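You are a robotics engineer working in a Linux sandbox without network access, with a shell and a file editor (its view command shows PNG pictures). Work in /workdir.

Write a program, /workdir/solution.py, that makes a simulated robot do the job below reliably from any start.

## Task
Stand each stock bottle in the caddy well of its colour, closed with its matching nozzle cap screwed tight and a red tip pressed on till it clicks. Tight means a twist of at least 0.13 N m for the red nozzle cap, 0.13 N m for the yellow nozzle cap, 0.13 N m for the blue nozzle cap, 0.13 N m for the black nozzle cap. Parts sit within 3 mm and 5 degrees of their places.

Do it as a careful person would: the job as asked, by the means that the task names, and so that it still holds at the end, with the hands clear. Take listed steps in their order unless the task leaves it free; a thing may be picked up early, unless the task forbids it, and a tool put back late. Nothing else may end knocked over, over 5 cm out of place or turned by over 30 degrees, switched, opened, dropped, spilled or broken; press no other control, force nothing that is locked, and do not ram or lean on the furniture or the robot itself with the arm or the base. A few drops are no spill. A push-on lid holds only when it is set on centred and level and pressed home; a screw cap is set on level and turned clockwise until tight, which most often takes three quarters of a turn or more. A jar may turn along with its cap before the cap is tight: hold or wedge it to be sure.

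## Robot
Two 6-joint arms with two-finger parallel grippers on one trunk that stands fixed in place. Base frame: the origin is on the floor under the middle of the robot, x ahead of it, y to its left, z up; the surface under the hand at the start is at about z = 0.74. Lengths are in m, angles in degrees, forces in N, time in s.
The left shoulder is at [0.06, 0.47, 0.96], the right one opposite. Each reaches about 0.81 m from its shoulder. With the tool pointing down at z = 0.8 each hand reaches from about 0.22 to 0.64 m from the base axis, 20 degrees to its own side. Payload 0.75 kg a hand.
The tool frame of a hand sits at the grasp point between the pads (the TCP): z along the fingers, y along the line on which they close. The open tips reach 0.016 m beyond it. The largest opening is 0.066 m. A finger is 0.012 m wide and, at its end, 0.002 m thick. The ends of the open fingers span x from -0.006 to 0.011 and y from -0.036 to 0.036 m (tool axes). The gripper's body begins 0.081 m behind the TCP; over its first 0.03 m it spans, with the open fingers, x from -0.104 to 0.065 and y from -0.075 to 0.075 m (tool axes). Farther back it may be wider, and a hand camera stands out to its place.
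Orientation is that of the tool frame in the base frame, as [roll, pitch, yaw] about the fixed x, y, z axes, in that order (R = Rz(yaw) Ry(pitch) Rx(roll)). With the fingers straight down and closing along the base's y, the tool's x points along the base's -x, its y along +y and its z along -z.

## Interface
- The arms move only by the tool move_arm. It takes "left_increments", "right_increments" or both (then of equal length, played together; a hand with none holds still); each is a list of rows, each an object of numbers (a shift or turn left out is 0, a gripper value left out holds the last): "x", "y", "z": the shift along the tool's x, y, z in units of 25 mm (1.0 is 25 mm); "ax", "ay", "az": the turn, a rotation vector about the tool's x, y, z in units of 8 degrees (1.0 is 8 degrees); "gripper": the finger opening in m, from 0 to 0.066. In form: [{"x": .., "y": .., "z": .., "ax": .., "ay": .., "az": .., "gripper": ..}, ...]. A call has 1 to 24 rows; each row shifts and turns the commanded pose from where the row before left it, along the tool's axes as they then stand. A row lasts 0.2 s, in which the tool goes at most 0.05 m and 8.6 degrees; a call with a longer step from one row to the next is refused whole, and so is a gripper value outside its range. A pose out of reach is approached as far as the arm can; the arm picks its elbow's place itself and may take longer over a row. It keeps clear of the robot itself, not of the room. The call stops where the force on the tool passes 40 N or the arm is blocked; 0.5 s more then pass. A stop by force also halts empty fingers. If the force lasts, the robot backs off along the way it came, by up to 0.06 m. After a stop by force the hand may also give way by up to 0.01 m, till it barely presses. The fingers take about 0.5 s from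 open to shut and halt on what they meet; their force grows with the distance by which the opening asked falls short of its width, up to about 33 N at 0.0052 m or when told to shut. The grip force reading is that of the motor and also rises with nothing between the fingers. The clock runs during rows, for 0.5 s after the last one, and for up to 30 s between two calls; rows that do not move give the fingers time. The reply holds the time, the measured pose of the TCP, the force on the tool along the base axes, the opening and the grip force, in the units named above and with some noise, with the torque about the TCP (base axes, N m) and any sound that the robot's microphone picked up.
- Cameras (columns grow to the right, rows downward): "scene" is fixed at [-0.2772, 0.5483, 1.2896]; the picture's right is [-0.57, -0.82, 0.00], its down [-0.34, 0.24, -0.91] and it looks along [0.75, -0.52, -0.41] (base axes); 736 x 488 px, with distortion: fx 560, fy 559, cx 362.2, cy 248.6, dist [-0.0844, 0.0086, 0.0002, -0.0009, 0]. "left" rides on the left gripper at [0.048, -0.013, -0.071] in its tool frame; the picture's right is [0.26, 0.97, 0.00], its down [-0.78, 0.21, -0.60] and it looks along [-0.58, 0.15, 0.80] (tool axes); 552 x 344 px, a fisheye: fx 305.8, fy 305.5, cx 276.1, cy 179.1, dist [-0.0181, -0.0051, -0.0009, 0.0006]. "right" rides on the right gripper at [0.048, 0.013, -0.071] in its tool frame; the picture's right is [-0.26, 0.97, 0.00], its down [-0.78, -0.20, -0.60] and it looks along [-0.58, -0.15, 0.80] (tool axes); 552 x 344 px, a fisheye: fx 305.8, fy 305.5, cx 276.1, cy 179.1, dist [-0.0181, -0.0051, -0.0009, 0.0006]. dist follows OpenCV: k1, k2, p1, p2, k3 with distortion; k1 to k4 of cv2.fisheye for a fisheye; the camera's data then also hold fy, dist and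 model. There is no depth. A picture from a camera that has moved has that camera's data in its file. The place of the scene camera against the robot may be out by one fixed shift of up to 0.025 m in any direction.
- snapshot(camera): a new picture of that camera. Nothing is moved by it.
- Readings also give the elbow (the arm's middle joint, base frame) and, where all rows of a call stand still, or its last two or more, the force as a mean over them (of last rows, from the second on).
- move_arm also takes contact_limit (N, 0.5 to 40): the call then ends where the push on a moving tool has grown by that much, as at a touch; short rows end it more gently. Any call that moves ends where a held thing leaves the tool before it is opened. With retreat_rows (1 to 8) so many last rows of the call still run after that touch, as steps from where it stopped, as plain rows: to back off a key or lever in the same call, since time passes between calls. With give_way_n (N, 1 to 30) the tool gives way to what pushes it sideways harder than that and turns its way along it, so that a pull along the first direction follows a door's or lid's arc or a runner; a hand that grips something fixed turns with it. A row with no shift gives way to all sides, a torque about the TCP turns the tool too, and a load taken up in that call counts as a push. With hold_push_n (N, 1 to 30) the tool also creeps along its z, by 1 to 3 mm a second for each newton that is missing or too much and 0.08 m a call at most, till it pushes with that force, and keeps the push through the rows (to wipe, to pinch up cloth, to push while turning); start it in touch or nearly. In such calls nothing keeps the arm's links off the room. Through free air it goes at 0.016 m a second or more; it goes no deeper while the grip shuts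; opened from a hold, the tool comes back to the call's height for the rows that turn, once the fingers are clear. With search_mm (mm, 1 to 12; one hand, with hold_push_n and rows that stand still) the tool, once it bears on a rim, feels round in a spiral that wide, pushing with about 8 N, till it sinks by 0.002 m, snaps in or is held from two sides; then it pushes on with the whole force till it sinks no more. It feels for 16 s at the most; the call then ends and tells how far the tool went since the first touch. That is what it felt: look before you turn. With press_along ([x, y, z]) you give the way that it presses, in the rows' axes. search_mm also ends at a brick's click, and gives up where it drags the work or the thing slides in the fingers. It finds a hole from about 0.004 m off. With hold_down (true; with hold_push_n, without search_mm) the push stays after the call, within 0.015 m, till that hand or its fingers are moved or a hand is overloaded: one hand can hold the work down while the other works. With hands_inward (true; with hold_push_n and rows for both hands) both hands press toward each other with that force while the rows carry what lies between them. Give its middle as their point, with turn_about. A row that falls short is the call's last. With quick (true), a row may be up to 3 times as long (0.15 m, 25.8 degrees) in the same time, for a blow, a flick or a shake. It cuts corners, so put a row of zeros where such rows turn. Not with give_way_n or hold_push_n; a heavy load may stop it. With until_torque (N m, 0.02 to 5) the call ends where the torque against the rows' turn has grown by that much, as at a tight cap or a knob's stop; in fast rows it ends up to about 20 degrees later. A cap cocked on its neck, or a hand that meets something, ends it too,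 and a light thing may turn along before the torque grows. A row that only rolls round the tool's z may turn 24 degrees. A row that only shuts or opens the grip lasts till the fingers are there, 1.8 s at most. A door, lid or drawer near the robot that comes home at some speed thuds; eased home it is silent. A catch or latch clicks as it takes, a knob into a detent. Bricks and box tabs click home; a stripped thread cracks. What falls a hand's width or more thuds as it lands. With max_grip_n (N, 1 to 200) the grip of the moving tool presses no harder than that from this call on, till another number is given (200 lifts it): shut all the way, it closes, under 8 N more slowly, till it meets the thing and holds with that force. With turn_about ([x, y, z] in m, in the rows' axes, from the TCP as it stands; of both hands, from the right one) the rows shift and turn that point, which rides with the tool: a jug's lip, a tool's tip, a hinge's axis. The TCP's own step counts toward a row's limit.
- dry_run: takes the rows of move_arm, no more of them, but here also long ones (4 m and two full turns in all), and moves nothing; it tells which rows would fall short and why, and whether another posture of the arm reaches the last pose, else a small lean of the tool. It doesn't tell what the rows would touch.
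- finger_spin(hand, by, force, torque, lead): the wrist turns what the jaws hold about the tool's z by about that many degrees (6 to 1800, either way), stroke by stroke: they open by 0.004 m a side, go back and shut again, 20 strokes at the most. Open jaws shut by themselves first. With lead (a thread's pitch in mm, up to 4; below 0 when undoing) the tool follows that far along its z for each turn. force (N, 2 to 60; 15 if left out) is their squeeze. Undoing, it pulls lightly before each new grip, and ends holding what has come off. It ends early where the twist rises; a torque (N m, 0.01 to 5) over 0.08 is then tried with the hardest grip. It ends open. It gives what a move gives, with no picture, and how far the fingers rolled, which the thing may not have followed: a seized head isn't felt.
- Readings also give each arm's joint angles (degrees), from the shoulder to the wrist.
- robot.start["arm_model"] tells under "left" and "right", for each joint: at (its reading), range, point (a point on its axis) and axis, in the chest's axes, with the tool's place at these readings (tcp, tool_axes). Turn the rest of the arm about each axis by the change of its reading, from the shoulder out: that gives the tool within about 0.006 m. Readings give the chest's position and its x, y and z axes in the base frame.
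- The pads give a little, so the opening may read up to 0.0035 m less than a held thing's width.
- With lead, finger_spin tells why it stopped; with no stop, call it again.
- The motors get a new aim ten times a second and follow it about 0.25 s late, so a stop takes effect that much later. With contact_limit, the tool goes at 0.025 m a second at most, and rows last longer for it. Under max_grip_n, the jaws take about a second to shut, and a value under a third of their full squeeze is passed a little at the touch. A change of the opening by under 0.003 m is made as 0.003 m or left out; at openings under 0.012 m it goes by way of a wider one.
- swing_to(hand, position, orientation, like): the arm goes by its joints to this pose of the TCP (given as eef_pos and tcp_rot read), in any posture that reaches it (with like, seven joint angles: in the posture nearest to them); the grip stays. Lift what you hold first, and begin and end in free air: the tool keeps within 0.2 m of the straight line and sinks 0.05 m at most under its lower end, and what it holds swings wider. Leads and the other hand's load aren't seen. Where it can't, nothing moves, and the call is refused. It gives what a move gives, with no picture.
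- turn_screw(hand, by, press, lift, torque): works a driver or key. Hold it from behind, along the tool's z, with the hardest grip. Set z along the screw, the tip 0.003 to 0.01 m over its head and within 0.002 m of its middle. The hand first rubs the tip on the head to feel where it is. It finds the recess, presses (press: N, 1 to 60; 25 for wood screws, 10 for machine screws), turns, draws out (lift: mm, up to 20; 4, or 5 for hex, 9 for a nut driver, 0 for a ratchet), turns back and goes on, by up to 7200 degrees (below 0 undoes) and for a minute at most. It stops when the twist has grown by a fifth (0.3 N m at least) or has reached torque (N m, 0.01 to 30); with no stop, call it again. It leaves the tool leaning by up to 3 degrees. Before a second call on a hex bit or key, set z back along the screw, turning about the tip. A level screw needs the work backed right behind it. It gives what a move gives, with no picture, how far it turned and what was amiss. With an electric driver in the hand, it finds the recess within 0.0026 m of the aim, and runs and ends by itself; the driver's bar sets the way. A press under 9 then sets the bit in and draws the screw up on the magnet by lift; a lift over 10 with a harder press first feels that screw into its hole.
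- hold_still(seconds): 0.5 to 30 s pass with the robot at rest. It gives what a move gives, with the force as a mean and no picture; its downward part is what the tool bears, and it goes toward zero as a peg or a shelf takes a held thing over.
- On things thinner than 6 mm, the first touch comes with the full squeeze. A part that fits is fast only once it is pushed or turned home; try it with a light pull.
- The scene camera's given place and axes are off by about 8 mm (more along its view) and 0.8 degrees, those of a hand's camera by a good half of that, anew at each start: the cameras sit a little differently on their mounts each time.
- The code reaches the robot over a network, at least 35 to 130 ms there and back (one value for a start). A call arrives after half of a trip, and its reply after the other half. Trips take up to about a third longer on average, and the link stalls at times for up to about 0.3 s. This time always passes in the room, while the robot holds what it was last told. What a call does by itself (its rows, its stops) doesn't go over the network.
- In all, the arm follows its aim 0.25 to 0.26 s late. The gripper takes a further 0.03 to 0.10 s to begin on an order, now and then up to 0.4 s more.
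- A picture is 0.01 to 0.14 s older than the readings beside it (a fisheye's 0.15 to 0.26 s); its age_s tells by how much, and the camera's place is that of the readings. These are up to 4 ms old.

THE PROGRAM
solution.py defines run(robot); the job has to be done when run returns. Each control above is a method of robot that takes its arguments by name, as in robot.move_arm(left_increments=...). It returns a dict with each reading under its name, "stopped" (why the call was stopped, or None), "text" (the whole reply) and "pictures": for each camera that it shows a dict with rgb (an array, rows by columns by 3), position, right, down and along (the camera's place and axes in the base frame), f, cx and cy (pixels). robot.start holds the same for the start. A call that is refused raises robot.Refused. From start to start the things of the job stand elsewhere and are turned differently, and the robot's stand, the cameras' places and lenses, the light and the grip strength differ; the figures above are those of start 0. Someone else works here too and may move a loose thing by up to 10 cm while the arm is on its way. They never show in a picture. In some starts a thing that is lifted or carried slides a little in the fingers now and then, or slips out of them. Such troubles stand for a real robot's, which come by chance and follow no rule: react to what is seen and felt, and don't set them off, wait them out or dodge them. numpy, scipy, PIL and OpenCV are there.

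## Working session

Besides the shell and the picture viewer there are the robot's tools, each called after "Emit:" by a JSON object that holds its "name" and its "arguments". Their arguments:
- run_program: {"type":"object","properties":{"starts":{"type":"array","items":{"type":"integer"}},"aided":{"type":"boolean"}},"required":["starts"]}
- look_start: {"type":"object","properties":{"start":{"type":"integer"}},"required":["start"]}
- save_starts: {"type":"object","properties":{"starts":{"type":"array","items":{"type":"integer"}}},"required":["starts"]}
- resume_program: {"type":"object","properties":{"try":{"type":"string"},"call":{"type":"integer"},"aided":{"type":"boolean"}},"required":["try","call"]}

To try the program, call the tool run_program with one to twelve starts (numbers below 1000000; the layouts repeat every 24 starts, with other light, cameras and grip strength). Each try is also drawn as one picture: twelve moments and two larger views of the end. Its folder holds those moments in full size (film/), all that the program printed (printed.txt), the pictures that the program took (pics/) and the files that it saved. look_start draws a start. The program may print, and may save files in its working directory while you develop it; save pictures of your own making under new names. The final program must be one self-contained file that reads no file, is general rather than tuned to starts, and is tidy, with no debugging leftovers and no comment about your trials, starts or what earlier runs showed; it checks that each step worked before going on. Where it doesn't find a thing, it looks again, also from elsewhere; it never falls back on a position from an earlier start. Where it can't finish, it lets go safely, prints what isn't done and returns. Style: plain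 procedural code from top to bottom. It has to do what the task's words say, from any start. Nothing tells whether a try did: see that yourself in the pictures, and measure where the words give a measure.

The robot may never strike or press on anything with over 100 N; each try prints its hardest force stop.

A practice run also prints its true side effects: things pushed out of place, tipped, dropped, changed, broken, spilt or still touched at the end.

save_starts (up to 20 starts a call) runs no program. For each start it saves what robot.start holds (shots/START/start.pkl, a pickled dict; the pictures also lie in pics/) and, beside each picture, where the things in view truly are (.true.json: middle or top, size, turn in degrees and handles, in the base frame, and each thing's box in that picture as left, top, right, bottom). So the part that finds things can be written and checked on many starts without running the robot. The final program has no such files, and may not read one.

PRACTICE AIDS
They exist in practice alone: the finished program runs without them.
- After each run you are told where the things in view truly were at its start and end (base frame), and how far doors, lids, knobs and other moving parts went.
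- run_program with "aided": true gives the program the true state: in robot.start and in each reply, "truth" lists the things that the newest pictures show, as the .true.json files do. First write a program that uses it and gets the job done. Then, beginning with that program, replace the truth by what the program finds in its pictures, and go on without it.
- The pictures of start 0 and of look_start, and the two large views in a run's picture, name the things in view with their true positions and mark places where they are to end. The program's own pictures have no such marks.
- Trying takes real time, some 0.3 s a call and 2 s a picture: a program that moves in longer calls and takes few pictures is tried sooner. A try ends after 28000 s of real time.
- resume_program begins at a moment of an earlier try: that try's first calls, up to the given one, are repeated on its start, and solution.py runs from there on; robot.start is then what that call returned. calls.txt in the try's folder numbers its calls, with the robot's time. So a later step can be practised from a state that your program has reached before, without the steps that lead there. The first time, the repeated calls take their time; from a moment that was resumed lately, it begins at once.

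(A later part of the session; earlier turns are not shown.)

```bash
cd /workdir; cat src/c_camera.py src/d_calib.py
```

```text
# ---------------------------------------------------------------- pictures

def take_shot(hand):
    wait(0.5)
    return make_shot(hand, job["robot"].snapshot(camera=hand)["pictures"][hand])


def make_shot(hand, picture):
    p, R = forward(SHOULDER[hand], arms[hand]["read"])
    axes = np.array([picture["right"], picture["down"], picture["along"]], float).T
    shot = dict(hand=hand, reads={side: arms[side]["read"] for side in HANDS}, widths={side: arms[side]["width"] for side in HANDS},
                given=((picture["position"] - p) @ R, R.T @ axes), dist=np.array(picture["dist"], float),
                focus=np.array([picture["f"], picture["fy"]]), middle=np.array([picture["cx"], picture["cy"]]),
                image=cv2.GaussianBlur(np.asarray(picture["rgb"], np.float32), (0, 0), 0.7))
    place_camera(shot)
    return shot


def mount(shot):
    """The shot as seen from the tool's frame."""
    arm = arms[shot["hand"]]
    return dict(shot, at=shot["given"][0] + arm["mount"][:3], axes=turn(arm["mount"][3:]) @ shot["given"][1])


def place_camera(shot):
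    arm, local = arms[shot["hand"]], mount(shot)
    p, R = shot["tool"] = forward(arm["base"], shot["reads"][shot["hand"]] + arm["offsets"])
    shot["at"], shot["axes"] = p + R @ local["at"], R @ local["axes"]


def project(shot, points):
    seen = (points - shot["at"]) @ shot["axes"]
    off = np.hypot(seen[..., 0], seen[..., 1]) + 1e-12
    angle = np.arctan2(off, seen[..., 2])
    square, k = np.minimum(angle, 1.4) ** 2, shot["dist"]
    bent = angle * (1 + square * (k[0] + square * (k[1] + square * (k[2] + square * k[3]))))
    return shot["middle"] + shot["focus"] * seen[..., :2] * (bent / off)[..., None]


def pixel_slopes(shot, points):
    """Pixels of the points, and how they move with the points."""
    pixels = project(shot, points + np.vstack([np.zeros(3), np.eye(3) * 1e-4])[:, None])
    return pixels[0], np.moveaxis(pixels[1:] - pixels[0], 0, -1) * 1e4


def sample(image, pixels):
    """The image at the pixels, zero outside it."""
    count = pixels.size // 2
    flat = np.zeros((count // 256 + 1, 256, 2), np.float32)
    flat.reshape(-1, 2)[:count] = pixels.reshape(-1, 2)
    values = cv2.remap(image, flat, None, cv2.INTER_LINEAR)
    return values.reshape((-1,) + image.shape[2:])[:count].reshape(pixels.shape[:-1] + image.shape[2:])


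def blot(mask, shot, corners, margin=2):
    """Takes the convex body with these corners out of the mask."""
    points = (corners[:, None] + np.linspace(0, 1, 7)[:, None, None, None] * (corners - corners[:, None])).reshape(-1, 3) \
        if len(corners) <= 16 else corners
    points = points[unit(points - shot["at"]) @ shot["axes"][:, 2] > 0.1]
    if len(points) > 2:
        hull = cv2.convexHull(np.round(project(shot, points)).astype(np.int32))
        cv2.fillConvexPoly(mask, hull, 0)
        cv2.polylines(mask, [hull], True, 0, 2 * margin + 1)


def finger_points(points, side, width):
    return points * [1, side, 1] + [0, side * width / 2 + 0.0003, 0]


def finger_pieces(width):
    """The corners of convex pieces that make up both fingers, in the tool's frame."""
    slices = [FINGER_END + share * (FINGER_ROOT - FINGER_END) for share in np.linspace(0, 1, 5)] + [FINGER_HEEL]
    return [finger_points(np.vstack(pair), side, width) for side in (1, -1) for pair in zip(slices, slices[1:])]


def clear_view(shot):
    """A mask of the pixels that neither the own fingers nor the other arm cover."""
    mask, other = np.ones(shot["image"].shape[:2], np.float32), other_hand(shot["hand"])
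    for corners in finger_pieces(shot["widths"][shot["hand"]]):
        blot(mask, mount(shot), corners, 3)
    q = shot["reads"][other] + arms[other]["offsets"]
    p, R = forward(arms[other]["base"], q)
    for corners in finger_pieces(shot["widths"][other]):
        blot(mask, shot, p + corners @ R.T, 2)
    centres, radii = arm_balls(other, q, shot["widths"][other])
    distance = norm(centres - shot["at"])
    drawn = ((centres - shot["at"]) @ shot["axes"][:, 2] > 0.2 * distance) & (radii > FINGER_BALLS[:-2, 3].max())
    for (u, v), size in zip(project(shot, centres[drawn]), ((radii + 0.006) / distance)[drawn]):
        cv2.circle(mask, (int(u), int(v)), int(1.15 * size * shot["focus"][0]), 0, -1)
    return mask


def ramp(value, low, high):
    return np.clip((value - low) / (high - low), 0, 1).astype(np.float32)


def colour_maps(shot):
    """For each colour, how much each pixel looks like it."""
    image = shot["image"] * arms[shot["hand"]]["balance"] + 6
    red, green, blue = np.moveaxis(image, 2, 0) / image.max(2)
    light = image.max(2) / np.percentile(image.max(2)[shot["clear"] > 0], 75)
    redness, yellowness = np.maximum(red - green, 0), green - blue
    return dict(red=ramp(redness - 1.5 * np.abs(yellowness), 0.08, 0.4),
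                yellow=ramp(yellowness - 0.6 * redness, 0.17, 0.3),
                blue=ramp(-yellowness - redness, 0.08, 0.3),
                black=ramp(np.log(light), np.log(0.7), np.log(0.24)) * ramp(np.abs(yellowness), 0.22, 0.12) * ramp(redness, 0.4, 0.25),
                wood=np.maximum(ramp(red - blue, 0.08, 0.16) * ramp(redness, 0.55, 0.45), ramp(shot["image"][..., 1], 225, 245)),
                light=light)


def prepare(shot):
    place_camera(shot)
    shot["clear"] = clear_view(shot)
    shot["maps"] = colour_maps(shot)
    return shot


def line_points(a, b, spacing):
    count = max(2, int(norm(b - a) / spacing))
    return a + (np.arange(count)[:, None] + 0.5) / count * (b - a), np.tile(unit(b - a), (count, 1))


def ring_directions(count):
    angles = np.arange(count) * 2 * np.pi / count
    return np.stack([np.cos(angles), np.sin(angles), 0 * angles], 1)


def edge_misses(shot, points, along, outward, reach, origin, inside, clear=None, lenient=0.0, depth=0.0):
    """Seeks the edge across each outline point, up to reach pixels off.

    The map inside is to fall across the edge, or from depth pixels within it; lenient is the weight of an edge where it does not.
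    Gives how the misses change as the outline shifts and turns about origin, the misses and their weights;
    a point that is hidden has the weight -1.
    """
    pixels, slopes = pixel_slopes(shot, points)
    tangent = unit(np.einsum("nij,nj->ni", slopes, along))
    normal = tangent[:, ::-1] * [-1, 1]
    across = np.einsum("ni,nij->nj", normal, slopes)
    sign = np.where(np.sum(across * outward, 1) < 0, -1, 1)[:, None]
    normal, across = normal * sign, across * sign
    steps = np.arange(-reach - 2, reach + 2.01, 0.5)
    probes = pixels[:, None] + normal[:, None] * steps[:, None]
    profile = sample(shot["image"], probes + np.array([-1.2, 0, 1.2])[:, None, None, None] * tangent[:, None]).mean(0)
    strength = norm(profile[:, 2:] - profile[:, :-2])[:, 2:-2]
    free = sample(shot["clear"] if clear is None else clear, probes) > 0.99
    free = free[:, :-6] & free[:, 6:] & free[:, 3:-3]
    values, deeper = sample(inside, probes), sample(inside, probes - depth * normal[:, None])
    fits = np.maximum(ramp(values[:, :-6] - values[:, 6:], 0.0, 0.15), 0.8 * ramp(deeper[:, :-6] - values[:, 6:], 0.0, 0.15))
    fits = np.maximum(fits, np.reshape(lenient, (-1, 1)))
    steps = steps[3:-3]
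    merit = np.sqrt(strength) * fits * free * np.exp(-0.5 * (steps / reach) ** 2)
    merit[:, 1:-1] *= (strength[:, 1:-1] >= strength[:, 2:]) & (strength[:, 1:-1] >= strength[:, :-2])
    best, index = merit[:, 1:-1].argmax(1) + 1, np.arange(len(points))
    before, peak, after = (strength[index, best + k] for k in (-1, 0, 1))
    miss = steps[best] + 0.25 * np.clip((before - after) / (before - 2 * peak + after - 1e-9), -2, 2)
    weight = ramp(peak, 2, 8) * fits[index, best] * (merit[index, best] > 0)
    return np.hstack([across, np.cross(points - origin, across)]), miss, np.where(free[:, len(steps) // 2], weight, -1)


def robust_step(J, miss, weight, spread, wanted, reach):
    """The change that best removes the misses, drawn toward wanted within spread; stray misses count little."""
    change = np.zeros(J.shape[1])
    for k in range(6):
        scale = max(0.6, reach * 0.7 * 0.65 ** k)
        weights = 0.3 * np.maximum(weight, 0) / (1 + ((miss - J @ change) / scale) ** 2) ** 2 / min(scale, 1.5) ** 2
        change = np.linalg.solve(J.T @ (J * weights[:, None]) + np.diag(spread ** -2.0), J.T @ (miss * weights) + wanted / spread ** 2)
    return change


# ---------------------------------------------------------------- the fixtures, and the arms' own errors

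def box_corners(pose, low, high):
    return pose[0] + np.array(list(itertools.product(*zip(low, high)))) @ pose[1].T


def caddy_corners():
    return box_corners(world["caddy"], [*-CADDY_HALF, -CADDY_HEIGHT], [*CADDY_HALF, 0])


def rectangle_outline(half):
    """Points, tangents and outward directions round a rectangle."""
    corners = np.array([[i * half[0], j * half[1], 0] for i, j in ((1, -1), (1, 1), (-1, 1), (-1, -1), (1, -1))])
    points, along = map(np.vstack, zip(*[line_points(a, b, 0.01) for a, b in zip(corners, corners[1:])]))
    return points, along, np.cross(along, EZ)


def caddy_misses(shot, reach, origin, clear=None):
    p, R = world["caddy"]
    outward = np.tile(ring_directions(28), (4, 1))
    rims = np.repeat(WELLS, 28, 0) + WELL_RADIUS * outward, np.cross(EZ, outward), outward
    points, along, outward = (np.vstack(pair) @ R.T for pair in zip(rims, rectangle_outline(CADDY_HALF)))
    lenient = np.arange(len(points)) >= 4 * 28
    return edge_misses(shot, p + points, along, outward, reach, origin, -shot["maps"]["light"], clear, lenient)


def board_misses(shot, reach, origin):
    p, R = world["board"]
    points, along, outward = (part @ R.T for part in rectangle_outline(BOARD_HALF))
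    clear = shot["clear"].copy()
    blot(clear, shot, caddy_corners(), 4)
    J, miss, weight = edge_misses(shot, p + points, along, outward, reach, origin, -shot["maps"]["light"], clear)
    return J, miss, weight * (np.sum((p + points - shot["at"]) * outward, 1) > 0)


def finger_misses(shot, reach):
    """The outline of the open fingers in a shot, against the shift and turn of the camera's mount."""
    local, parts = mount(shot), []
    for side in (1, -1):
        end, root = (finger_points(corners, side, shot["widths"][shot["hand"]]) for corners in (FINGER_END, FINGER_ROOT))
        for a, b, out in ((end[1], root[1], EX), (end[3], root[3], -EX), (end[0], end[3], EZ)):
            points, along = line_points(a, a + 0.85 * (b - a), 0.002)
            parts.append((points, along, np.tile(out, (len(points), 1))))
    clear = np.ones(shot["image"].shape[:2], np.float32)
    J, miss, weight = edge_misses(local, *map(np.vstack, zip(*parts)), reach, local["at"], -shot["image"].max(2) / 255, clear)
    return -J, miss, weight


def fingers_shot(shots):
    """The brightest of several shots for each pixel, which leaves only the fingers dark."""
    shot = dict(shots[0], image=np.max([shot["image"] for shot in shots], 0))
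    arm = arms[shot["hand"]]
    for reach in (30, 24, 16, 10, 6, 3):
        arm["mount"] += robust_step(*finger_misses(shot, reach), ERROR_SPREAD[9:] * [1, 1, 1, 0.01, 0.01, 0.01], -arm["mount"], reach)
    return shot


def find_wells(shot, height):
    """Places where a dark round hole shows in wood at this height."""
    step = 0.002
    grid = np.stack(np.meshgrid(np.arange(0.24, 0.74, step), np.arange(-0.42, 0.36, step), [height], indexing="ij"), -1)[:, :, 0]
    pixels = project(shot, grid)
    light = cv2.GaussianBlur(np.log(sample(shot["maps"]["light"], pixels) + 0.05), (0, 0), 1)
    wood = sample(shot["maps"]["wood"] * shot["clear"], pixels) > 0.5
    score = np.zeros(light.shape, np.float32)
    for direction in ring_directions(16)[:, :2]:
        outer, inner = (tuple(-np.round(direction * radius / step).astype(int)) for radius in (0.032, 0.021))
        rise = np.roll(light, outer, (0, 1)) - np.roll(light, inner, (0, 1))
        score += np.clip(rise / 0.25, -1, 1) * np.roll(wood, outer, (0, 1)) * np.roll(wood, inner, (0, 1)) / 16
    score = cv2.GaussianBlur(score, (0, 0), 2)
    return grid[(score == cv2.dilate(score, np.ones((25, 25)))) & (score > 0.55)]


def sight_caddy(shot):
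    """The caddy as one shot shows it, told by its holes and colour marks: merit, pose, and which well is seen where."""
    holes = find_wells(shot, BOARD_Z + CADDY_HEIGHT)
    if len(holes) == 0:
        return 0, None, []
    R = about(2, np.arange(0, 360, 3) * DEG)
    p = holes[:, None, None] - np.einsum("aij,kj->kai", R, WELLS)

    def shown(name, places):
        pixels = project(shot, p[..., None, :] + np.einsum("aij,kj->aki", R, places))
        return (2 * sample(shot["maps"][name], pixels) - 1) * sample(shot["clear"], pixels)

    wells = p[..., None, :] + np.einsum("aij,kj->aki", R, WELLS)
    gaps = norm(wells[..., None, :] - holes)
    merit = ramp(gaps.min(-1), 0.016, 0.004).sum(-1) + 0.3 * shown("wood", WELLS).sum(-1)
    for k in (0, 2):
        marks = WELLS[k] + MARK_OFFSET + np.array([[x, y, 0] for x in (-0.008, 0.008) for y in (-0.003, 0, 0.003)])
        merit = merit + shown(COLOURS[k], marks).max(-1)
    best = np.unravel_index(merit.argmax(), merit.shape)
    seen = [(k, project(shot, holes[gap.argmin()])) for k, gap in enumerate(gaps[best]) if gap.min() < 0.014]
    return merit[best], (p[best], R[best[2]]), seen


def table_grid(step, height):
    return np.stack(np.meshgrid(np.arange(0.18, 0.86, step), np.arange(-0.62, 0.62, step), [height], indexing="ij"), -1)[:, :, 0]


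def find_board(shots):
    """The grey board is where the wood of the table ends all round."""
    step = 0.004
    grid, votes, counts = table_grid(step, BOARD_Z - 0.001), 0, 0.5
    for shot in shots:
        clear, pixels = shot["clear"].copy(), project(shot, grid)
        blot(clear, shot, caddy_corners())
        votes = votes + sample((2 * shot["maps"]["wood"] - 1) * clear, pixels)
        counts = counts + sample(clear, pixels)
    offsets = np.stack(np.meshgrid(*[np.arange(-90, 91) * step] * 2, indexing="ij"), -1)
    found = []
    for yaw in np.arange(-110, -69, 2) * DEG:
        beyond = (np.abs(offsets @ about(2, yaw)[:2, :2]) - BOARD_HALF).max(-1)
        score = cv2.filter2D(np.float32(votes / counts), -1, np.float32(np.sign(beyond) * (np.abs(beyond) < 0.025)), borderType=cv2.BORDER_CONSTANT)
        found.append((score.max(), grid.reshape(-1, 3)[score.argmax()], about(2, yaw)))
    return max(found, key=lambda entry: entry[0])[1:]


def camera_twists(shot, origin):
    """How the camera shifts and turns about origin with each of its arm's 15 errors."""
    arm, R = arms[shot["hand"]], shot["tool"][1]
    twists = np.zeros((6, 15))
    twists[:, :6] = joint_twists(arm["base"], shot["reads"][shot["hand"]] + arm["offsets"], origin)
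    twists[:3, 6:9], twists[:3, 9:12] = np.eye(3), R
    twists[:3, 12:], twists[3:, 12:] = np.cross(R.T, origin - shot["at"]).T, R
    return twists


def shifted(pose, change, origin):
    R = turn(change[3:])
    return origin + R @ (pose[0] - origin) + change[:3], R @ pose[1]


def adjust(shots, sightings, fingers, reach):
    """One step that fits the errors of both arms and the poses of caddy and board to what the shots show."""
    origin, blocks = world["caddy"][0], []

    def add(hand, arm_part, miss, weight, column=0, own=0):
        J = np.zeros((len(miss), 42))
        J[:, column:column + 6] = own
        J[:, 15 * HANDS.index(hand):][:, :15] = arm_part
        blocks.append((J, miss, weight))

    for shot, column, (J, miss, weight) in sightings(origin):
        add(shot["hand"], -J @ camera_twists(shot, origin), miss, weight, column, J)
    for shot in fingers:
        J, miss, weight = finger_misses(shot, 3)
        add(shot["hand"], np.hstack([np.zeros((len(J), 9)), J]), miss, weight)
    errors = [np.r_[arms[hand]["offsets"], arms[hand]["base"] - SHOULDER[hand], arms[hand]["mount"]] for hand in HANDS]
    level = np.r_[0, 0, BOARD_Z + CADDY_HEIGHT - origin[2], np.cross(world["caddy"][1][:, 2], EZ)]
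    spread = np.r_[ERROR_SPREAD, ERROR_SPREAD, 0.05, 0.05, 0.003, 0.05, 0.05, 0.1, 0.05, 0.05, 1e-6, 1e-6, 1e-6, 0.1]
    change = robust_step(*map(np.concatenate, zip(*blocks)), spread, np.r_[-errors[0], -errors[1], level, np.zeros(6)], reach)
    for hand, error in zip(HANDS, errors + change[:30].reshape(2, 15)):
        arms[hand].update(offsets=error[:6], base=SHOULDER[hand] + error[6:9], mount=error[9:])
    world["caddy"] = shifted(world["caddy"], change[30:36], origin)
    if "board" in world:
        world["board"] = shifted(world["board"], change[36:], origin)
    for shot in shots:
        place_camera(shot)


def well_misses(shot, seen, origin):
    p, R = world["caddy"]
    points = p + WELLS[[k for k, _ in seen]] @ R.T
    pixels, slopes = pixel_slopes(shot, points)
    J = np.concatenate([slopes, np.cross((points - origin)[:, None], slopes)], -1)
    return J.reshape(-1, 6), (np.array([pixel for _, pixel in seen]) - pixels).ravel(), np.ones(2 * len(seen))


def balance_colours(shots):
    """Sets each camera's gains so that the board looks grey."""
    p, R = world["board"]
    points = p + (np.random.default_rng(0).uniform(-0.9, 0.9, (400, 3)) * [*BOARD_HALF, 0]) @ R.T
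    for hand in HANDS:
        seen = []
        for shot in shots:
            clear, pixels = shot["clear"].copy(), project(shot, points)
            blot(clear, shot, caddy_corners())
            if shot["hand"] == hand:
                seen.append(sample(shot["image"], pixels)[sample(clear, pixels) > 0.99])
        seen = np.vstack(seen) + 1
        arms[hand]["balance"] = np.float32(1 / np.median(seen / seen[:, 1:2], 0))


def calibrate(shots):
    """Finds caddy and board, and from them the errors of the arms' readings. Tells whether the shots then agree."""
    fingers = [fingers_shot([shot for shot in shots if shot["hand"] == hand]) for hand in HANDS]
    sighted = [(shot, *sight_caddy(prepare(shot))) for shot in shots]
    sighted = [entry for entry in sighted if entry[1] > 2.4]
    if min(sum(entry[0]["hand"] == hand for entry in sighted) for hand in HANDS) < 2:
        return False
    world["caddy"] = max(sighted, key=lambda entry: entry[1])[2]
    for reach in (60, 30, 12, 5):
        adjust(shots, lambda origin: [(shot, 30, well_misses(shot, seen, origin)) for shot, _, _, seen in sighted], fingers, reach)
    world["board"] = find_board(shots)
    balance_colours(shots)
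    world["board"] = find_board([prepare(shot) for shot in shots])
    for reach in (10, 8, 6, 4, 3, 2, 2):
        adjust(shots, lambda origin: [(shot, column, misses(shot, reach, origin)) for shot in shots
                                      for column, misses in ((30, caddy_misses), (36, board_misses))], fingers, reach)
    agreement = []
    for hand in HANDS:
        _, miss, weight = map(np.concatenate, zip(*[caddy_misses(shot, 3, shot["at"]) for shot in shots if shot["hand"] == hand]))
        agreement.append(np.mean(np.abs(miss[weight > 0.5]) < 1.2))
    return min(agreement) > 0.75
```

```bash
cd /workdir; cat src/e_things.py
```

```text
# ---------------------------------------------------------------- finding the parts

def along_axis(thing, height):
    return thing["p"] + height * thing["axis"]


def middle(thing):
    return along_axis(thing, BODY[thing["kind"]] / 2)


def length(thing):
    return PROFILE[thing["kind"]][-1, 0]


def hull_points(thing, count=16):
    rings = [ring_directions(count) * radius + EZ * height for height, radius in PROFILE[thing["kind"]][1:-1]]
    return thing["p"] + np.vstack(rings) @ turn_onto(EZ, thing["axis"]).T


def beyond_edge(fixture, half, points):
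    return (np.abs((points - world[fixture][0]) @ world[fixture][1])[..., :2] - half).max(-1)


def ground(points):
    return np.where(beyond_edge("board", BOARD_HALF, points) < 0, BOARD_Z, TABLE_Z)


def resting_height(kind, axis):
    """How high the middle of a part with this axis is over its lowest point."""
    height, radius = PROFILE[kind].T
    return np.max((BODY[kind] / 2 - height) * axis[2] + radius * norm(axis[:2]))


def outline(thing, eye, spacing):
    """The outline of a part as seen from eye: points, tangents, outward directions, and which bound its colour."""
    profile, a = PROFILE[thing["kind"]], thing["axis"]
    level = (eye - thing["p"]) @ a
    toward = eye - along_axis(thing, level)
    frame = np.array([unit(toward), np.cross(a, unit(toward)), a])
    view = (eye - thing["p"]) @ frame.T
    normals = unit(np.diff(profile, axis=0)) * [1, -1]
    limits = normals[:, 0] * profile[:-1, 1] - normals[:, 1] * (level - profile[:-1, 0])
    parts = []
    for k, ((sideways, upward), (height, radius)) in enumerate(zip(normals, profile)):
        if abs(limits[k]) < sideways * view[0]:
            for angle in np.arccos(limits[k] / (sideways * view[0])) * np.array([1, -1]):
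                out = np.array([np.cos(angle), np.sin(angle), 0])
                points, tangents = line_points(*[z * EZ + r * out for z, r in profile[k:k + 2]], spacing)
                parts.append((points, tangents, 0 * points + sideways * out + upward * EZ))
        if radius > 0:
            out = ring_directions(int(2 * np.pi * radius / spacing) + 6)
            below, above = (normals[j, 0] * view[0] * out[:, 0] > limits[j] for j in (k - 1, k))
            painted = thing["kind"] == "bottle" and abs(height - BODY["bottle"]) < 1e-6
            out, mean = out[above if painted else below != above], (0, 1) if painted else normals[k - 1] + normals[k]
            parts.append((height * EZ + radius * out, np.cross(EZ, out), mean[0] * out + mean[1] * EZ))
    points, tangents, outward = map(np.vstack, zip(*parts))
    rays = points[:, None] + unit(view - points)[:, None] * np.linspace(-2, 2, 20)[:, None] * RADIUS[thing["kind"]]
    within = norm(rays[..., :2]) < np.interp(rays[..., 2], *profile[1:-1].T, left=0, right=0) - 0.0008
    shown = ~within.any(1) | ((outward[:, 2] == 1) & (outward[:, 0] == 0))
    coloured = (points[:, 2] < BODY["bottle"] + 1e-6)[shown]
    return thing["p"] + points[shown] @ frame, tangents[shown] @ frame, outward[shown] @ frame, coloured


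def view_of(thing, shot):
    """The clear view of a shot, without what stands between the camera and this part."""
    clear, (p, R) = shot["clear"].copy(), world["caddy"]
    for other in other_things(thing):
        if norm(middle(other) - shot["at"]) < norm(middle(thing) - shot["at"]):
            blot(clear, shot, hull_points(other), 1)
    ends = (np.array([middle(thing), shot["at"]]) - p) @ R
    if not ((ends > [*CADDY_HALF, 0]).all(0).any() or (ends[:, :2] < -CADDY_HALF).all(0).any()):
        blot(clear, shot, caddy_corners(), 1)
    return clear


def thing_misses(thing, shot, clear, reach):
    radius, pixel = RADIUS[thing["kind"]], norm(middle(thing) - shot["at"]) / shot["focus"][0]
    points, along, outward, coloured = outline(thing, shot["at"], max(3.5 * pixel, radius / 8))
    J, miss, weight = edge_misses(shot, points, along, outward, reach, middle(thing), shot["maps"][thing["colour"]], clear,
                                  np.where(coloured, 0.25, 0.6), radius / pixel * (0.35 if thing["kind"] == "bottle" else 0.05))
    within, without = (sample(shot["maps"][thing["colour"]], project(shot, points + share * radius * unit(outward))) for share in (-0.35, 0.3))
    sunk = (beyond_edge("caddy", CADDY_HALF, points) < 0) & ((points - world["caddy"][0]) @ world["caddy"][1][:, 2] < 0.004)
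    return J, miss, np.where(sunk, -1, weight), coloured, within - without


def views_of(thing, shots, most=8):
    """The nearest shots that show some of the part, each with its clear view."""
    views = []
    for shot in sorted(shots, key=lambda shot: norm(middle(thing) - shot["at"])):
        pixels = project(shot, hull_points(thing, 8))
        if len(views) < most and sample(shot["clear"], pixels).mean() > 0.1:
            clear = view_of(thing, shot)
            if sample(clear, pixels).mean() > 0.1:
                views.append((shot, clear))
    return views


def reach_for(thing, shot, slack):
    """The pixels within which to seek the edges of a part that may be off by slack."""
    return int(min(3 + slack * shot["focus"][0] / norm(middle(thing) - shot["at"]), 40))


def fit(thing, views, spread, frame=np.eye(3), slack=0.005):
    """The part moved to where its outline meets the edges in the views, with how well they agree then.

    spread tells how far it may shift and turn along the axes of frame, slack how far off the edges may be at first.
    """
    thing, total, axes = dict(thing, agreement=0, contrast=0, evidence=0, match=0, shown=0), np.zeros(6), np.kron(np.eye(2), frame)
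    if not views:
        return thing
    for share in (1, 0.7, 0.5, 0.3, 0.15, 0):
        reaches = [reach_for(thing, shot, share * slack) for shot, _ in views]
        J, miss, weight, coloured, contrast = map(np.concatenate, zip(*[thing_misses(thing, *view, reach) for view, reach in zip(views, reaches)]))
        change = robust_step(J @ axes, miss, weight, np.array(spread), -total, max(reaches))
        total += change
        thing["p"], thing["axis"] = shifted((thing["p"], thing["axis"]), axes @ change, middle(thing))
    left, shown = miss - J @ axes @ change, weight >= 0
    met = np.clip(weight / 0.5, 0, 1) * np.exp(-0.5 * (left / 1.3) ** 2)
    thing["shown"] = shown.sum()
    thing["match"] = np.sum((weight > 0.12) & (np.abs(left) < 2)) / (shown.sum() + 5)
    thing["agreement"] = met[shown & coloured].sum() / (np.sum(shown & coloured) + 5)
    thing["contrast"] = contrast[shown & coloured].sum() / (np.sum(shown & coloured) + 5)
    thing["evidence"] = np.sum((met - 0.4 + (contrast - 0.2) * coloured)[shown])
    return thing


def rested(thing):
    """The part laid exactly on board or table, if it stands or lies flat there."""
    kind, axis = thing["kind"], thing["axis"]
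    flat = EZ if axis[2] > 0.7 else unit(unit(axis * [1, 1, 0]) - EZ * 0.05 * (kind == "tip"))
    centre = np.r_[middle(thing)[:2], ground(middle(thing)) + resting_height(kind, flat)]
    if angle_between(axis, flat) > (10 if kind == "tip" else 5) * DEG or norm(centre - middle(thing)) > 0.004:
        return thing
    return dict(thing, p=centre - flat * BODY[kind] / 2, axis=flat)


def votes(maps, points):
    """How much the points look like the colour, over the shots that show them."""
    seen = sum(sample(image, project(shot, points)) for shot, image in maps)
    return seen[..., 0] / (seen[..., 1] + 0.3)


def likely_poses(part, shots, centre, extent):
    """A few poses, well apart, in which the part would fill a patch of its colour and no more."""
    kind, radius, half, maps = part["kind"], RADIUS[part["kind"]], BODY[part["kind"]] / 2, []
    for shot in shots:
        clear = shot["clear"].copy()
        for corners in [caddy_corners()] + [hull_points(other) for other in other_things(part)]:
            blot(clear, shot, corners, 1)
        maps.append((shot, np.dstack([shot["maps"][part["colour"]] * clear, clear])))
    grid = np.stack(np.meshgrid(*[np.arange(c - e, c + e, 0.45 * radius) for c, e in zip(centre[:2], extent)], [0.0]), -1)[:, :, 0]
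    grid[..., 2] = ground(grid)
    allowed = (beyond_edge("caddy", CADDY_HALF, grid) > 0.5 * radius) & (grid[..., 0] > world["board"][0][0] - 0.21)
    ring = ring_directions(6)
    inner = np.vstack([0.55 * radius * ring[k::2] + z * half * EZ for k, z in ((0, -0.75), (1, 0), (0, 0.75))])
    outer = np.vstack([1.7 * radius * ring[k::2] + z * half * EZ for k, z in ((0, -0.5), (1, 0.5))]
                      + [0.5 * radius * ring[::2] + z * (half + 0.7 * radius) * EZ for z in (-1, 1)])
    found = []
    for tilt in {"bottle": (0, 50, 90), "cap": (0, 20, 90, 140), "tip": (0, 55, 93, 130)}[kind]:
        axes = np.sin(tilt * DEG) * ring_directions(16 if tilt else 1) + np.cos(tilt * DEG) * EZ
        places = grid + resting_height(kind, axes[0]) * EZ
        near = votes(maps, places)
        standing_out = (near - cv2.blur(near, (11, 11))) * allowed
        standing_out *= standing_out > 0.5 * cv2.dilate(standing_out, np.ones((7, 7)))
        places = places.reshape(-1, 3)[np.argsort(-standing_out.ravel())[:400]]
        turns = np.array([turn_onto(EZ, axis).T for axis in axes])
        fills, spills = (votes(maps, places[:, None, None] + points @ turns).mean(-1) for points in (inner, outer))
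        scores = (fills - 0.9 * spills).ravel()
        for _ in range(3 if tilt else 6):
            best = scores.argmax()
            place, axis = places[best // len(axes)], axes[best % len(axes)]
            found.append((scores[best], dict(part, p=place - half * axis, axis=axis)))
            scores[np.repeat(norm(places - place) < (2 if tilt else 0.8) * radius, len(axes))] = -1
    top = max(score for score, _ in found)
    return [pose for score, pose in found if score > max(0.08, 0.5 * top)]


def turned_round(thing):
    axis = thing["axis"] * [-1, -1, 1]
    return dict(thing, p=middle(thing) - axis * BODY[thing["kind"]] / 2, axis=axis)


def is_flat(thing):
    return abs(thing["axis"][2]) < 0.06 or thing["axis"][2] > 0.999


def best_fit(thing, shots, slack):
    """The best of the fits for a part as guessed, on the other side of the board's edge and, if it lies, the other way round."""
    views, lying, flat = views_of(thing, shots), abs(thing["axis"][2]) < 0.7 and thing["kind"] != "cap", is_flat(thing)
    spread = [0.01, 0.01, 0.0005, 0.01, 0.01, 0.3] if flat else [0.01, 0.01, 0.002, 0.1, 0.1, 0.3]
    fits = [fit(thing, views, spread, slack=slack)]
    if flat and abs(beyond_edge("board", BOARD_HALF, middle(fits[0]))) < RADIUS[thing["kind"]]:
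        level = middle(thing)[2] - resting_height(thing["kind"], thing["axis"])
        step = (BOARD_Z - TABLE_Z) * np.sign(BOARD_Z + TABLE_Z - 2 * level)
        fits.append(fit(dict(fits[0], p=fits[0]["p"] + step * EZ), views, spread, slack=slack))
        fits = [max(fits, key=lambda entry: entry["evidence"])]
    if lying:
        fits.append(fit(turned_round(fits[0]) if flat else dict(fits[0], p=along_axis(fits[0], BODY[thing["kind"]]), axis=-fits[0]["axis"]),
                        views, spread, slack=0.003))
    best = max(fits, key=lambda entry: entry["evidence"])
    return rested(best) if flat else best


def well_floor(colour):
    p, R = world["caddy"]
    return p + R @ (WELLS[COLOURS.index(colour)] - WELL_DEPTH * EZ), R[:, 2]


def perches(part):
    """The places and axes off the ground that a part may have: in a well, on a neck or on a nozzle."""
    if part["kind"] == "bottle":
        return [well_floor(colour) for colour in COLOURS]
    below, height = ("bottle", CAP_SET) if part["kind"] == "cap" else ("cap", TIP_HOME + 0.003)
    return [(along_axis(thing, height), thing["axis"]) for thing in things if thing["kind"] == below and thing["axis"][2] > 0.9 and not thing["riders"]]


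def plausible(thing, least=0.6):
    return thing["agreement"] > least and thing["contrast"] > 0.15


def search(part, shots, centres, extent, least=0.6):
    """The part where the shots show it best within regions round these centres, or None."""
    poses = [pose for centre in centres for pose in likely_poses(part, shots, centre, extent)]
    poses += [dict(part, p=p, axis=axis) for p, axis in perches(part)]
    fits = [best_fit(pose, shots, 0.6 * RADIUS[part["kind"]]) for pose in poses]
    found = max((entry for entry in fits if plausible(entry, least)), key=lambda entry: entry["evidence"], default=None)
    return found and best_fit(found, shots, 0.002)
```

```bash
cd /workdir; cat src/f_plan.py
```

```text
# ---------------------------------------------------------------- keeping clear

# The parts as cylinders: from, to, radius.
CYLINDERS = {"bottle": ((0, 0.143, 0.0254), (0.143, 0.162, 0.0165)), "cap": ((0, 0.015, 0.019), (0.015, 0.034, 0.006)), "tip": ((0, 0.02, 0.0065),)}
# Heights and radii of balls that cover a carried part.
LOAD_BALLS = {"bottle": [(z, 0.028) for z in (0.014, 0.04, 0.07, 0.1, 0.128)] + [(0.152, 0.019)], "cap": [(0.01, 0.021), (0.029, 0.006)], "tip": [(0.01, 0.012)]}
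OVER_BOTTLES = 0.95
BACK_OFF = 0.045
LIFT = 0.045
PARKING = {"left": (0.24, 0.42, 1.08), "right": (0.24, -0.42, 1.08)}


def stack_heights(thing, height=0.0):
    return [(thing["kind"], height)] + [entry for rider, rise in thing["riders"] for entry in stack_heights(rider, height + rise)]


def box_gap(centres, pose, low, high):
    local = (centres - pose[0]) @ pose[1]
    beyond = np.maximum(low - local, local - high)
    return norm(np.maximum(beyond, 0)) + np.minimum(beyond.max(-1), 0)


def part_gap(centres, kind, p, axis):
    height = np.einsum("...i,...i", centres - p, axis)
    off = np.sqrt(np.maximum(np.einsum("...i,...i", centres - p, centres - p) - height ** 2, 0))
    beyond = [(np.maximum(low - height, height - high), off - radius) for low, high, radius in CYLINDERS[kind]]
    return np.min([np.hypot(np.maximum(a, 0), np.maximum(b, 0)) + np.minimum(np.maximum(a, b), 0) for a, b in beyond], 0)


def gaps(centres, radii, left_out=(), arm=None):
    """The room between sets of balls and each obstacle; the first is the zone where the leaflet may stand."""
    board = world.get("board", (np.array([0.4, 0, BOARD_Z]), np.eye(3)))
    easel = board[0] + [0.125, 0.025, -0.009], about(1, 20 * DEG)
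    found = [box_gap(centres, easel, [0, -0.29, -0.1], [0.2, 0.29, 0.29]),
             box_gap(centres, (np.zeros(3), np.eye(3)), [-1, -0.62, 0], [0.18, 0.62, 0.835]),
             centres[..., 2] - TABLE_Z]
    if sum(thing["kind"] == "bottle" for thing in things) + len(job.get("gone", ())) < len(COLOURS):
        found.append(box_gap(centres, (np.zeros(3), np.eye(3)), [0.25, -1, 0], [1, 1, OVER_BOTTLES]))
    if "board" in world:
        found.append(box_gap(centres, board, [*-BOARD_HALF, -0.1], [*BOARD_HALF, 0.001]))
        found.append(box_gap(centres, world["caddy"], [*-CADDY_HALF, -0.1], [*CADDY_HALF, 0]))
    found += [part_gap(centres, thing["kind"], thing["p"], thing["axis"]) for thing in other_things(*left_out)]
    if arm:
        theirs, sizes = arm_balls(arm, joints(arm), arms[arm]["width"])
        squares = np.sum(centres ** 2, -1)[..., None] - 2 * centres @ theirs.T + np.sum(theirs ** 2, -1)
        found.append((np.sqrt(np.abs(squares)) - sizes).min(-1) - 0.004)
    return np.stack([(gap - radii).min(-1) for gap in found], -1)


def arm_gaps(hand, q, width, left_out=(), both=True, loaded=False):
    centres, radii = arm_balls(hand, q, width)
    radii = 1.15 * radii + 0.001
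    if loaded:
        p, R = forward(arms[hand]["base"], q)
        heights, sizes = np.array([(rise + z, size) for kind, rise in stack_heights(arms[hand]["held"]) for z, size in LOAD_BALLS[kind]]).T
        load = arms[hand]["grip"][0] + heights[:, None] * arms[hand]["grip"][1]
        centres, radii = np.concatenate([centres, p[..., None, :] + load @ np.swapaxes(R, -1, -2)], -2), np.r_[radii, sizes]
    return gaps(centres, radii, left_out, other_hand(hand) if both else None)


def posture_cost(q):
    """Grows near the ends of the joints' ranges and the stretched wrist; infinite beyond them."""
    spare = np.minimum(q - JOINT_LOW, JOINT_HIGH - q)
    cost = np.exp(-np.abs(spare) / (8 * DEG)).sum(-1) + 3 * np.exp(-np.abs(q[..., 4]) / (10 * DEG)) + 0.3 * q[..., 3] ** 2
    return np.where((spare > 0).all(-1) & (np.abs(q[..., 4]) > 6 * DEG), cost, np.inf)


def crowding_cost(room):
    cost = np.exp(-np.maximum(room[..., 1:], 0) / 0.006).sum(-1) + np.maximum(0.02 - room[..., 0], 0) * 40
    return np.where((room[..., 1:] > 0).all(-1), cost, np.inf)


def raised(hand, q, height):
    """The joint path straight up by that height, or as far as the arm gets."""
    p, R = forward(arms[hand]["base"], q)
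    path = straight_path(hand, q, p + height * EZ, R, int(height / 0.01) + 1)
    return np.vstack([q, path[np.cumprod(((path > JOINT_LOW) & (path < JOINT_HIGH)).all(1)) > 0]])


def keeps_clear(hand, way, marks, margin):
    """The way as a dense joint path if it keeps the margin, less near ends that have less room; else None."""
    arm = arms[hand]
    left_out = family(arm["held"]) if arm["held"] else ()
    for spacing in (0.12, 0.02):
        dense = np.linspace(0, marks[-1], int(marks[-1] / spacing) + 4)
        path = np.stack([np.interp(dense, marks, way[:, j]) for j in range(6)], 1)
        room = arm_gaps(hand, path, arm["width"], left_out, loaded=bool(left_out))
        ends = room[[0, -1]] - 0.2 * np.abs(room[[0, -1]]) - 0.001
        away = np.maximum(np.stack([dense, dense[::-1]]) - 0.05, 0)[..., None] * 0.1
        if (room <= np.minimum(margin, (ends[:, None] + away).min(0))).any():
            return None
    return path


def find_way(hand, start, goal):
    """A joint path to goal that keeps clear of everything: direct, over raised ends or by way of chance postures."""
    chance, heights = np.random.default_rng(0), (0, 0.06, 0.12, 0.2)
    lifts = [(raised(hand, start, up), raised(hand, goal, down)[::-1]) for up in heights for down in heights]
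    for margin, tries in ((0.02, 0), (0.02, 120), (0.008, 400)):
        ways = [np.vstack(pair) for pair in lifts]
        for out, back in (lifts[k] for k in chance.integers(len(lifts), size=tries)):
            via = (out[-1] + back[0]) / 2 + chance.normal([0, -0.2, 0, 0, 0, 0], [0.25, 0.25, 0.25, 0.3, 0.4, 0.6])
            ways.append(np.vstack([out, np.clip(via, JOINT_LOW, JOINT_HIGH), back]))
        marks = [np.r_[0, np.cumsum(np.abs(np.diff(way, axis=0)) @ [0.5, 0.5, 0.35, 0.15, 0.2, 0.06] + 1e-9)] for way in ways]
        for way, mark in sorted(zip(ways, marks), key=lambda entry: entry[1][-1]):
            path = keeps_clear(hand, way, mark, margin)
            if path is not None:
                return path
    return None


def parking(hand):
    return inverse(arms[hand]["base"], np.array(PARKING[hand]), tool_axes(0, 0, 0))


def travel(hand, goal):
    """Moves to the joint angles goal; where there is no way from here, by way of a place high up."""
    base = arms[hand]["base"]
    for _ in range(4):
        path = find_way(hand, joints(hand), goal)
        for via in (inverse(base, np.array(PARKING[hand]) * [1.6, 0.5, 1], tool_axes(0, 0, 0)), parking(hand)):
            if path is None:
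                legs = find_way(hand, joints(hand), via), find_way(hand, via, goal)
                path = None if any(leg is None for leg in legs) else np.vstack(legs)
        require(path is not None, f"the {hand} arm finds no free way")
        stopped = follow(hand, paced(hand, path, 0.7 if arms[hand]["held"] else 1.0))["stopped"]
        if stopped:
            wait(1)
        require(not stopped, f"the {hand} arm was stopped: {stopped}")
        if norm(tool_pose(hand)[0] - forward(base, goal)[0]) < 0.015 and abs(joints(hand)[3] - goal[3]) < 30 * DEG:
            return
    raise RuntimeError(f"the {hand} arm does not get where it is sent")


def park(hand):
    if not arms[hand]["held"] and np.abs(joints(hand) - parking(hand)).max() > 3 * DEG:
        travel(hand, parking(hand))


# ---------------------------------------------------------------- choosing grasps and views

def grasps(kind):
    """Rows of: height on the part, angle of its axis to the hand's, depth between the fingers, opening, cost."""
    if kind == "bottle":
        return np.array([(height, angle, depth, width, abs(abs(angle) - 40) / 100 + (width < 0.06) * 1.5)
                         for height in (0.07, 0.09, 0.11, 0.13) for depth, width in ((0.006, 0.065), (0.011, 0.057))
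                         for angle in (0, 20, -20, 40, -40, 55, -55, 70, -70, 85, -85, 105, -105, 125, -125)])
    if kind == "cap":
        return np.array([(0.008, angle, depth, width, abs(angle) / 15 + (width < 0.05) + 300 * (depth - 0.01))
                         for depth in (0.01, 0.0125) for width in (0.054, 0.045)
                         for angle in (0, 10, -10, 20, -20, 40, -40, 65, -65, 90, -90, 110, -110)])
    return np.array([(0.011, angle, depth, width, abs(abs(angle) - 62) / 25 + (angle > 0) * 0.7 + (width < 0.02) + 600 * (depth - 0.012))
                     for depth in (0.012, 0.013, 0.014, 0.015) for width in (0.022, 0.018)
                     for angle in (0, 25, -25, 50, -50, 58, -58, 66, -66, 75, -75, 85, -85, 100, -100, 115, -115, 130, -130)])


def grip_of(grasp):
    """A part's lower end and axis in the tool's frame, for one grasp or rows of them."""
    axis = about(1, -grasp[..., 1] * DEG) @ -EZ
    return np.array([0.0034, 0.0003, 0]) + grasp[..., 2:3] * EZ - grasp[..., 0:1] * axis, axis


def poses_round(p, axis, grip, count=36):
    """The tool poses all round an axis that bring the grip's point and axis to p and axis."""
    frame = about(2, np.arctan2(axis[1], axis[0])) @ about(1, np.arccos(np.clip(axis[2], -1, 1)))
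    R = frame @ about(2, np.arange(count) * 2 * np.pi / count) @ (np.diag([1, -1, -1]) @ turn_onto(grip[1], -EZ))
    return p - R @ grip[0], R


def rate(hand, p, R, width, left_out, rise):
    """The cost of tool poses at a part, counting the way up by rise and the way back along the fingers."""
    base, both = arms[hand]["base"], arms[other_hand(hand)]["held"] is not None
    q = inverse(base, p, R)
    stages = [q, inverse(base, p + rise, R, q), inverse(base, p - BACK_OFF * R[..., 2], R, q)]
    cost = np.mean([posture_cost(stage) for stage in stages], 0) + 0.1 * np.abs(np.nan_to_num(q[..., 5]))
    for stage, share in zip(stages, (1.0, 0.5, 0.5)):
        for opening in np.unique(width):
            left = np.isfinite(cost) & (width == opening)
            if left.any():
                cost[left] += share * crowding_cost(arm_gaps(hand, stage[left], opening, left_out, both))
    return cost


def rate_grips(hand, thing, grips, widths, p, axis, rise, left_out):
    """For each grip the cost and the tool pose of the best way to have the part at p and axis."""
    at, R = map(np.array, zip(*[poses_round(p, axis, grip) for grip in grips]))
    cost = rate(hand, at, R, np.reshape(widths, (-1, 1)), left_out, rise)
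    cost += np.abs(R[..., 2, 1]) * (8 if thing["kind"] == "tip" else 1.5)
    best = np.arange(len(cost)), cost.argmin(1)
    return cost[best], at[best], R[best]


def rolling_aside(thing):
    """The lying bottles that lie so close to a lying bottle that a finger has to part them."""
    lying = [other for other in things if other["kind"] == thing["kind"] == "bottle" and max(other["axis"][2], thing["axis"][2]) < 0.2]
    return [other for other in lying if part_gap(middle(thing), "bottle", other["p"], other["axis"]) < RADIUS["bottle"] + 0.012]


def plan_grasp(thing, hands, goal=None, rows=None):
    """The cheapest hand and grasp to take a part and bring it to a goal (place, axis, way in); its cost is infinite if there is none."""
    rows = (grasps(thing["kind"]) if rows is None else rows).copy()
    body, (p, axis) = hand_balls(OPEN)[:-2 * len(FINGER_BALLS)], grip_of(rows)
    room = np.min([part_gap(body[:, None, :3], kind, p + rise * axis, axis) - body[:, 3:] for kind, rise in stack_heights(thing)], (0, 1))
    if thing["kind"] == "bottle":
        upright = thing["axis"][2] > 0.9 and (goal is None or goal[1][2] > 0.9)
        rows[:, 4] += 8 * (0.13 - rows[:, 0]) if upright else 40 * np.abs(rows[:, 0] - 0.075)
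    rows[:, 4] += min(thing["troubles"], 3) * np.random.default_rng(thing["troubles"]).uniform(-0.5, 0.5, len(rows))
    rows, plans = rows[room > 0.006], [dict(cost=np.inf)]
    for hand in hands:
        cost, at, R = rate_grips(hand, thing, zip(*grip_of(rows)), rows[:, 3], thing["p"], thing["axis"], LIFT * EZ, family(thing) + rolling_aside(thing))
        cost, usable = cost + rows[:, 4], np.isfinite(cost)
        if goal is not None and usable.any():
            cost[usable] += rate_grips(hand, thing, zip(*grip_of(rows[usable])), rows[usable, 3], *goal, family(thing))[0]
        best = cost.argmin()
        plans.append(dict(cost=cost[best], hand=hand, grasp=rows[best], p=at[best], R=R[best]))
    return min(plans, key=lambda plan: plan["cost"])


def plan_view(hand, point, left_out, distances, across=None):
    """Joint angles from which the hand's camera has a free view of a point, if asked at right angles to across."""
    side = 1 if hand == "left" else -1
    grip = np.array([0.049, -0.013 * side, -0.071]), unit([0.39, -0.1 * side, -0.914])
    ways = np.vstack([np.cos(rise) * ring_directions(18) + np.sin(rise) * EZ for rise in np.array([20, 35, 50, 70]) * DEG])
    sight = gaps(point + ways[:, None] * np.linspace(0.05, max(distances), 12)[:, None], 0.008, left_out, other_hand(hand))[:, 1:]
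    sight[:, 1] = 1
    best = np.inf, None
    for rank, distance in enumerate(distances):
        free = ways[sight.min(1) > 0]
        if len(free) == 0:
            break
        q = inverse(arms[hand]["base"], *map(np.array, zip(*[poses_round(point + distance * way, way, grip, 12) for way in free])))
        cost = posture_cost(q) + 0.2 * np.abs(q - joints(hand)).sum(-1) + 0.5 * rank
        cost += (3 * (1 - free[:, 2]) if across is None else 4 * np.abs(free @ across) + 2 * free[:, 2])[:, None]
        q, cost = q[np.isfinite(cost)], cost[np.isfinite(cost)]
        if len(q):
            cost += crowding_cost(arm_gaps(hand, q, OPEN) - 0.015)
            cost += 2 * (arm_gaps(hand, 0.85 * q + 0.15 * joints(hand), OPEN).min(-1) < 0.02)
            best = min(best, (cost.min(), q[cost.argmin()]), key=lambda entry: entry[0])
    return best[1]
```

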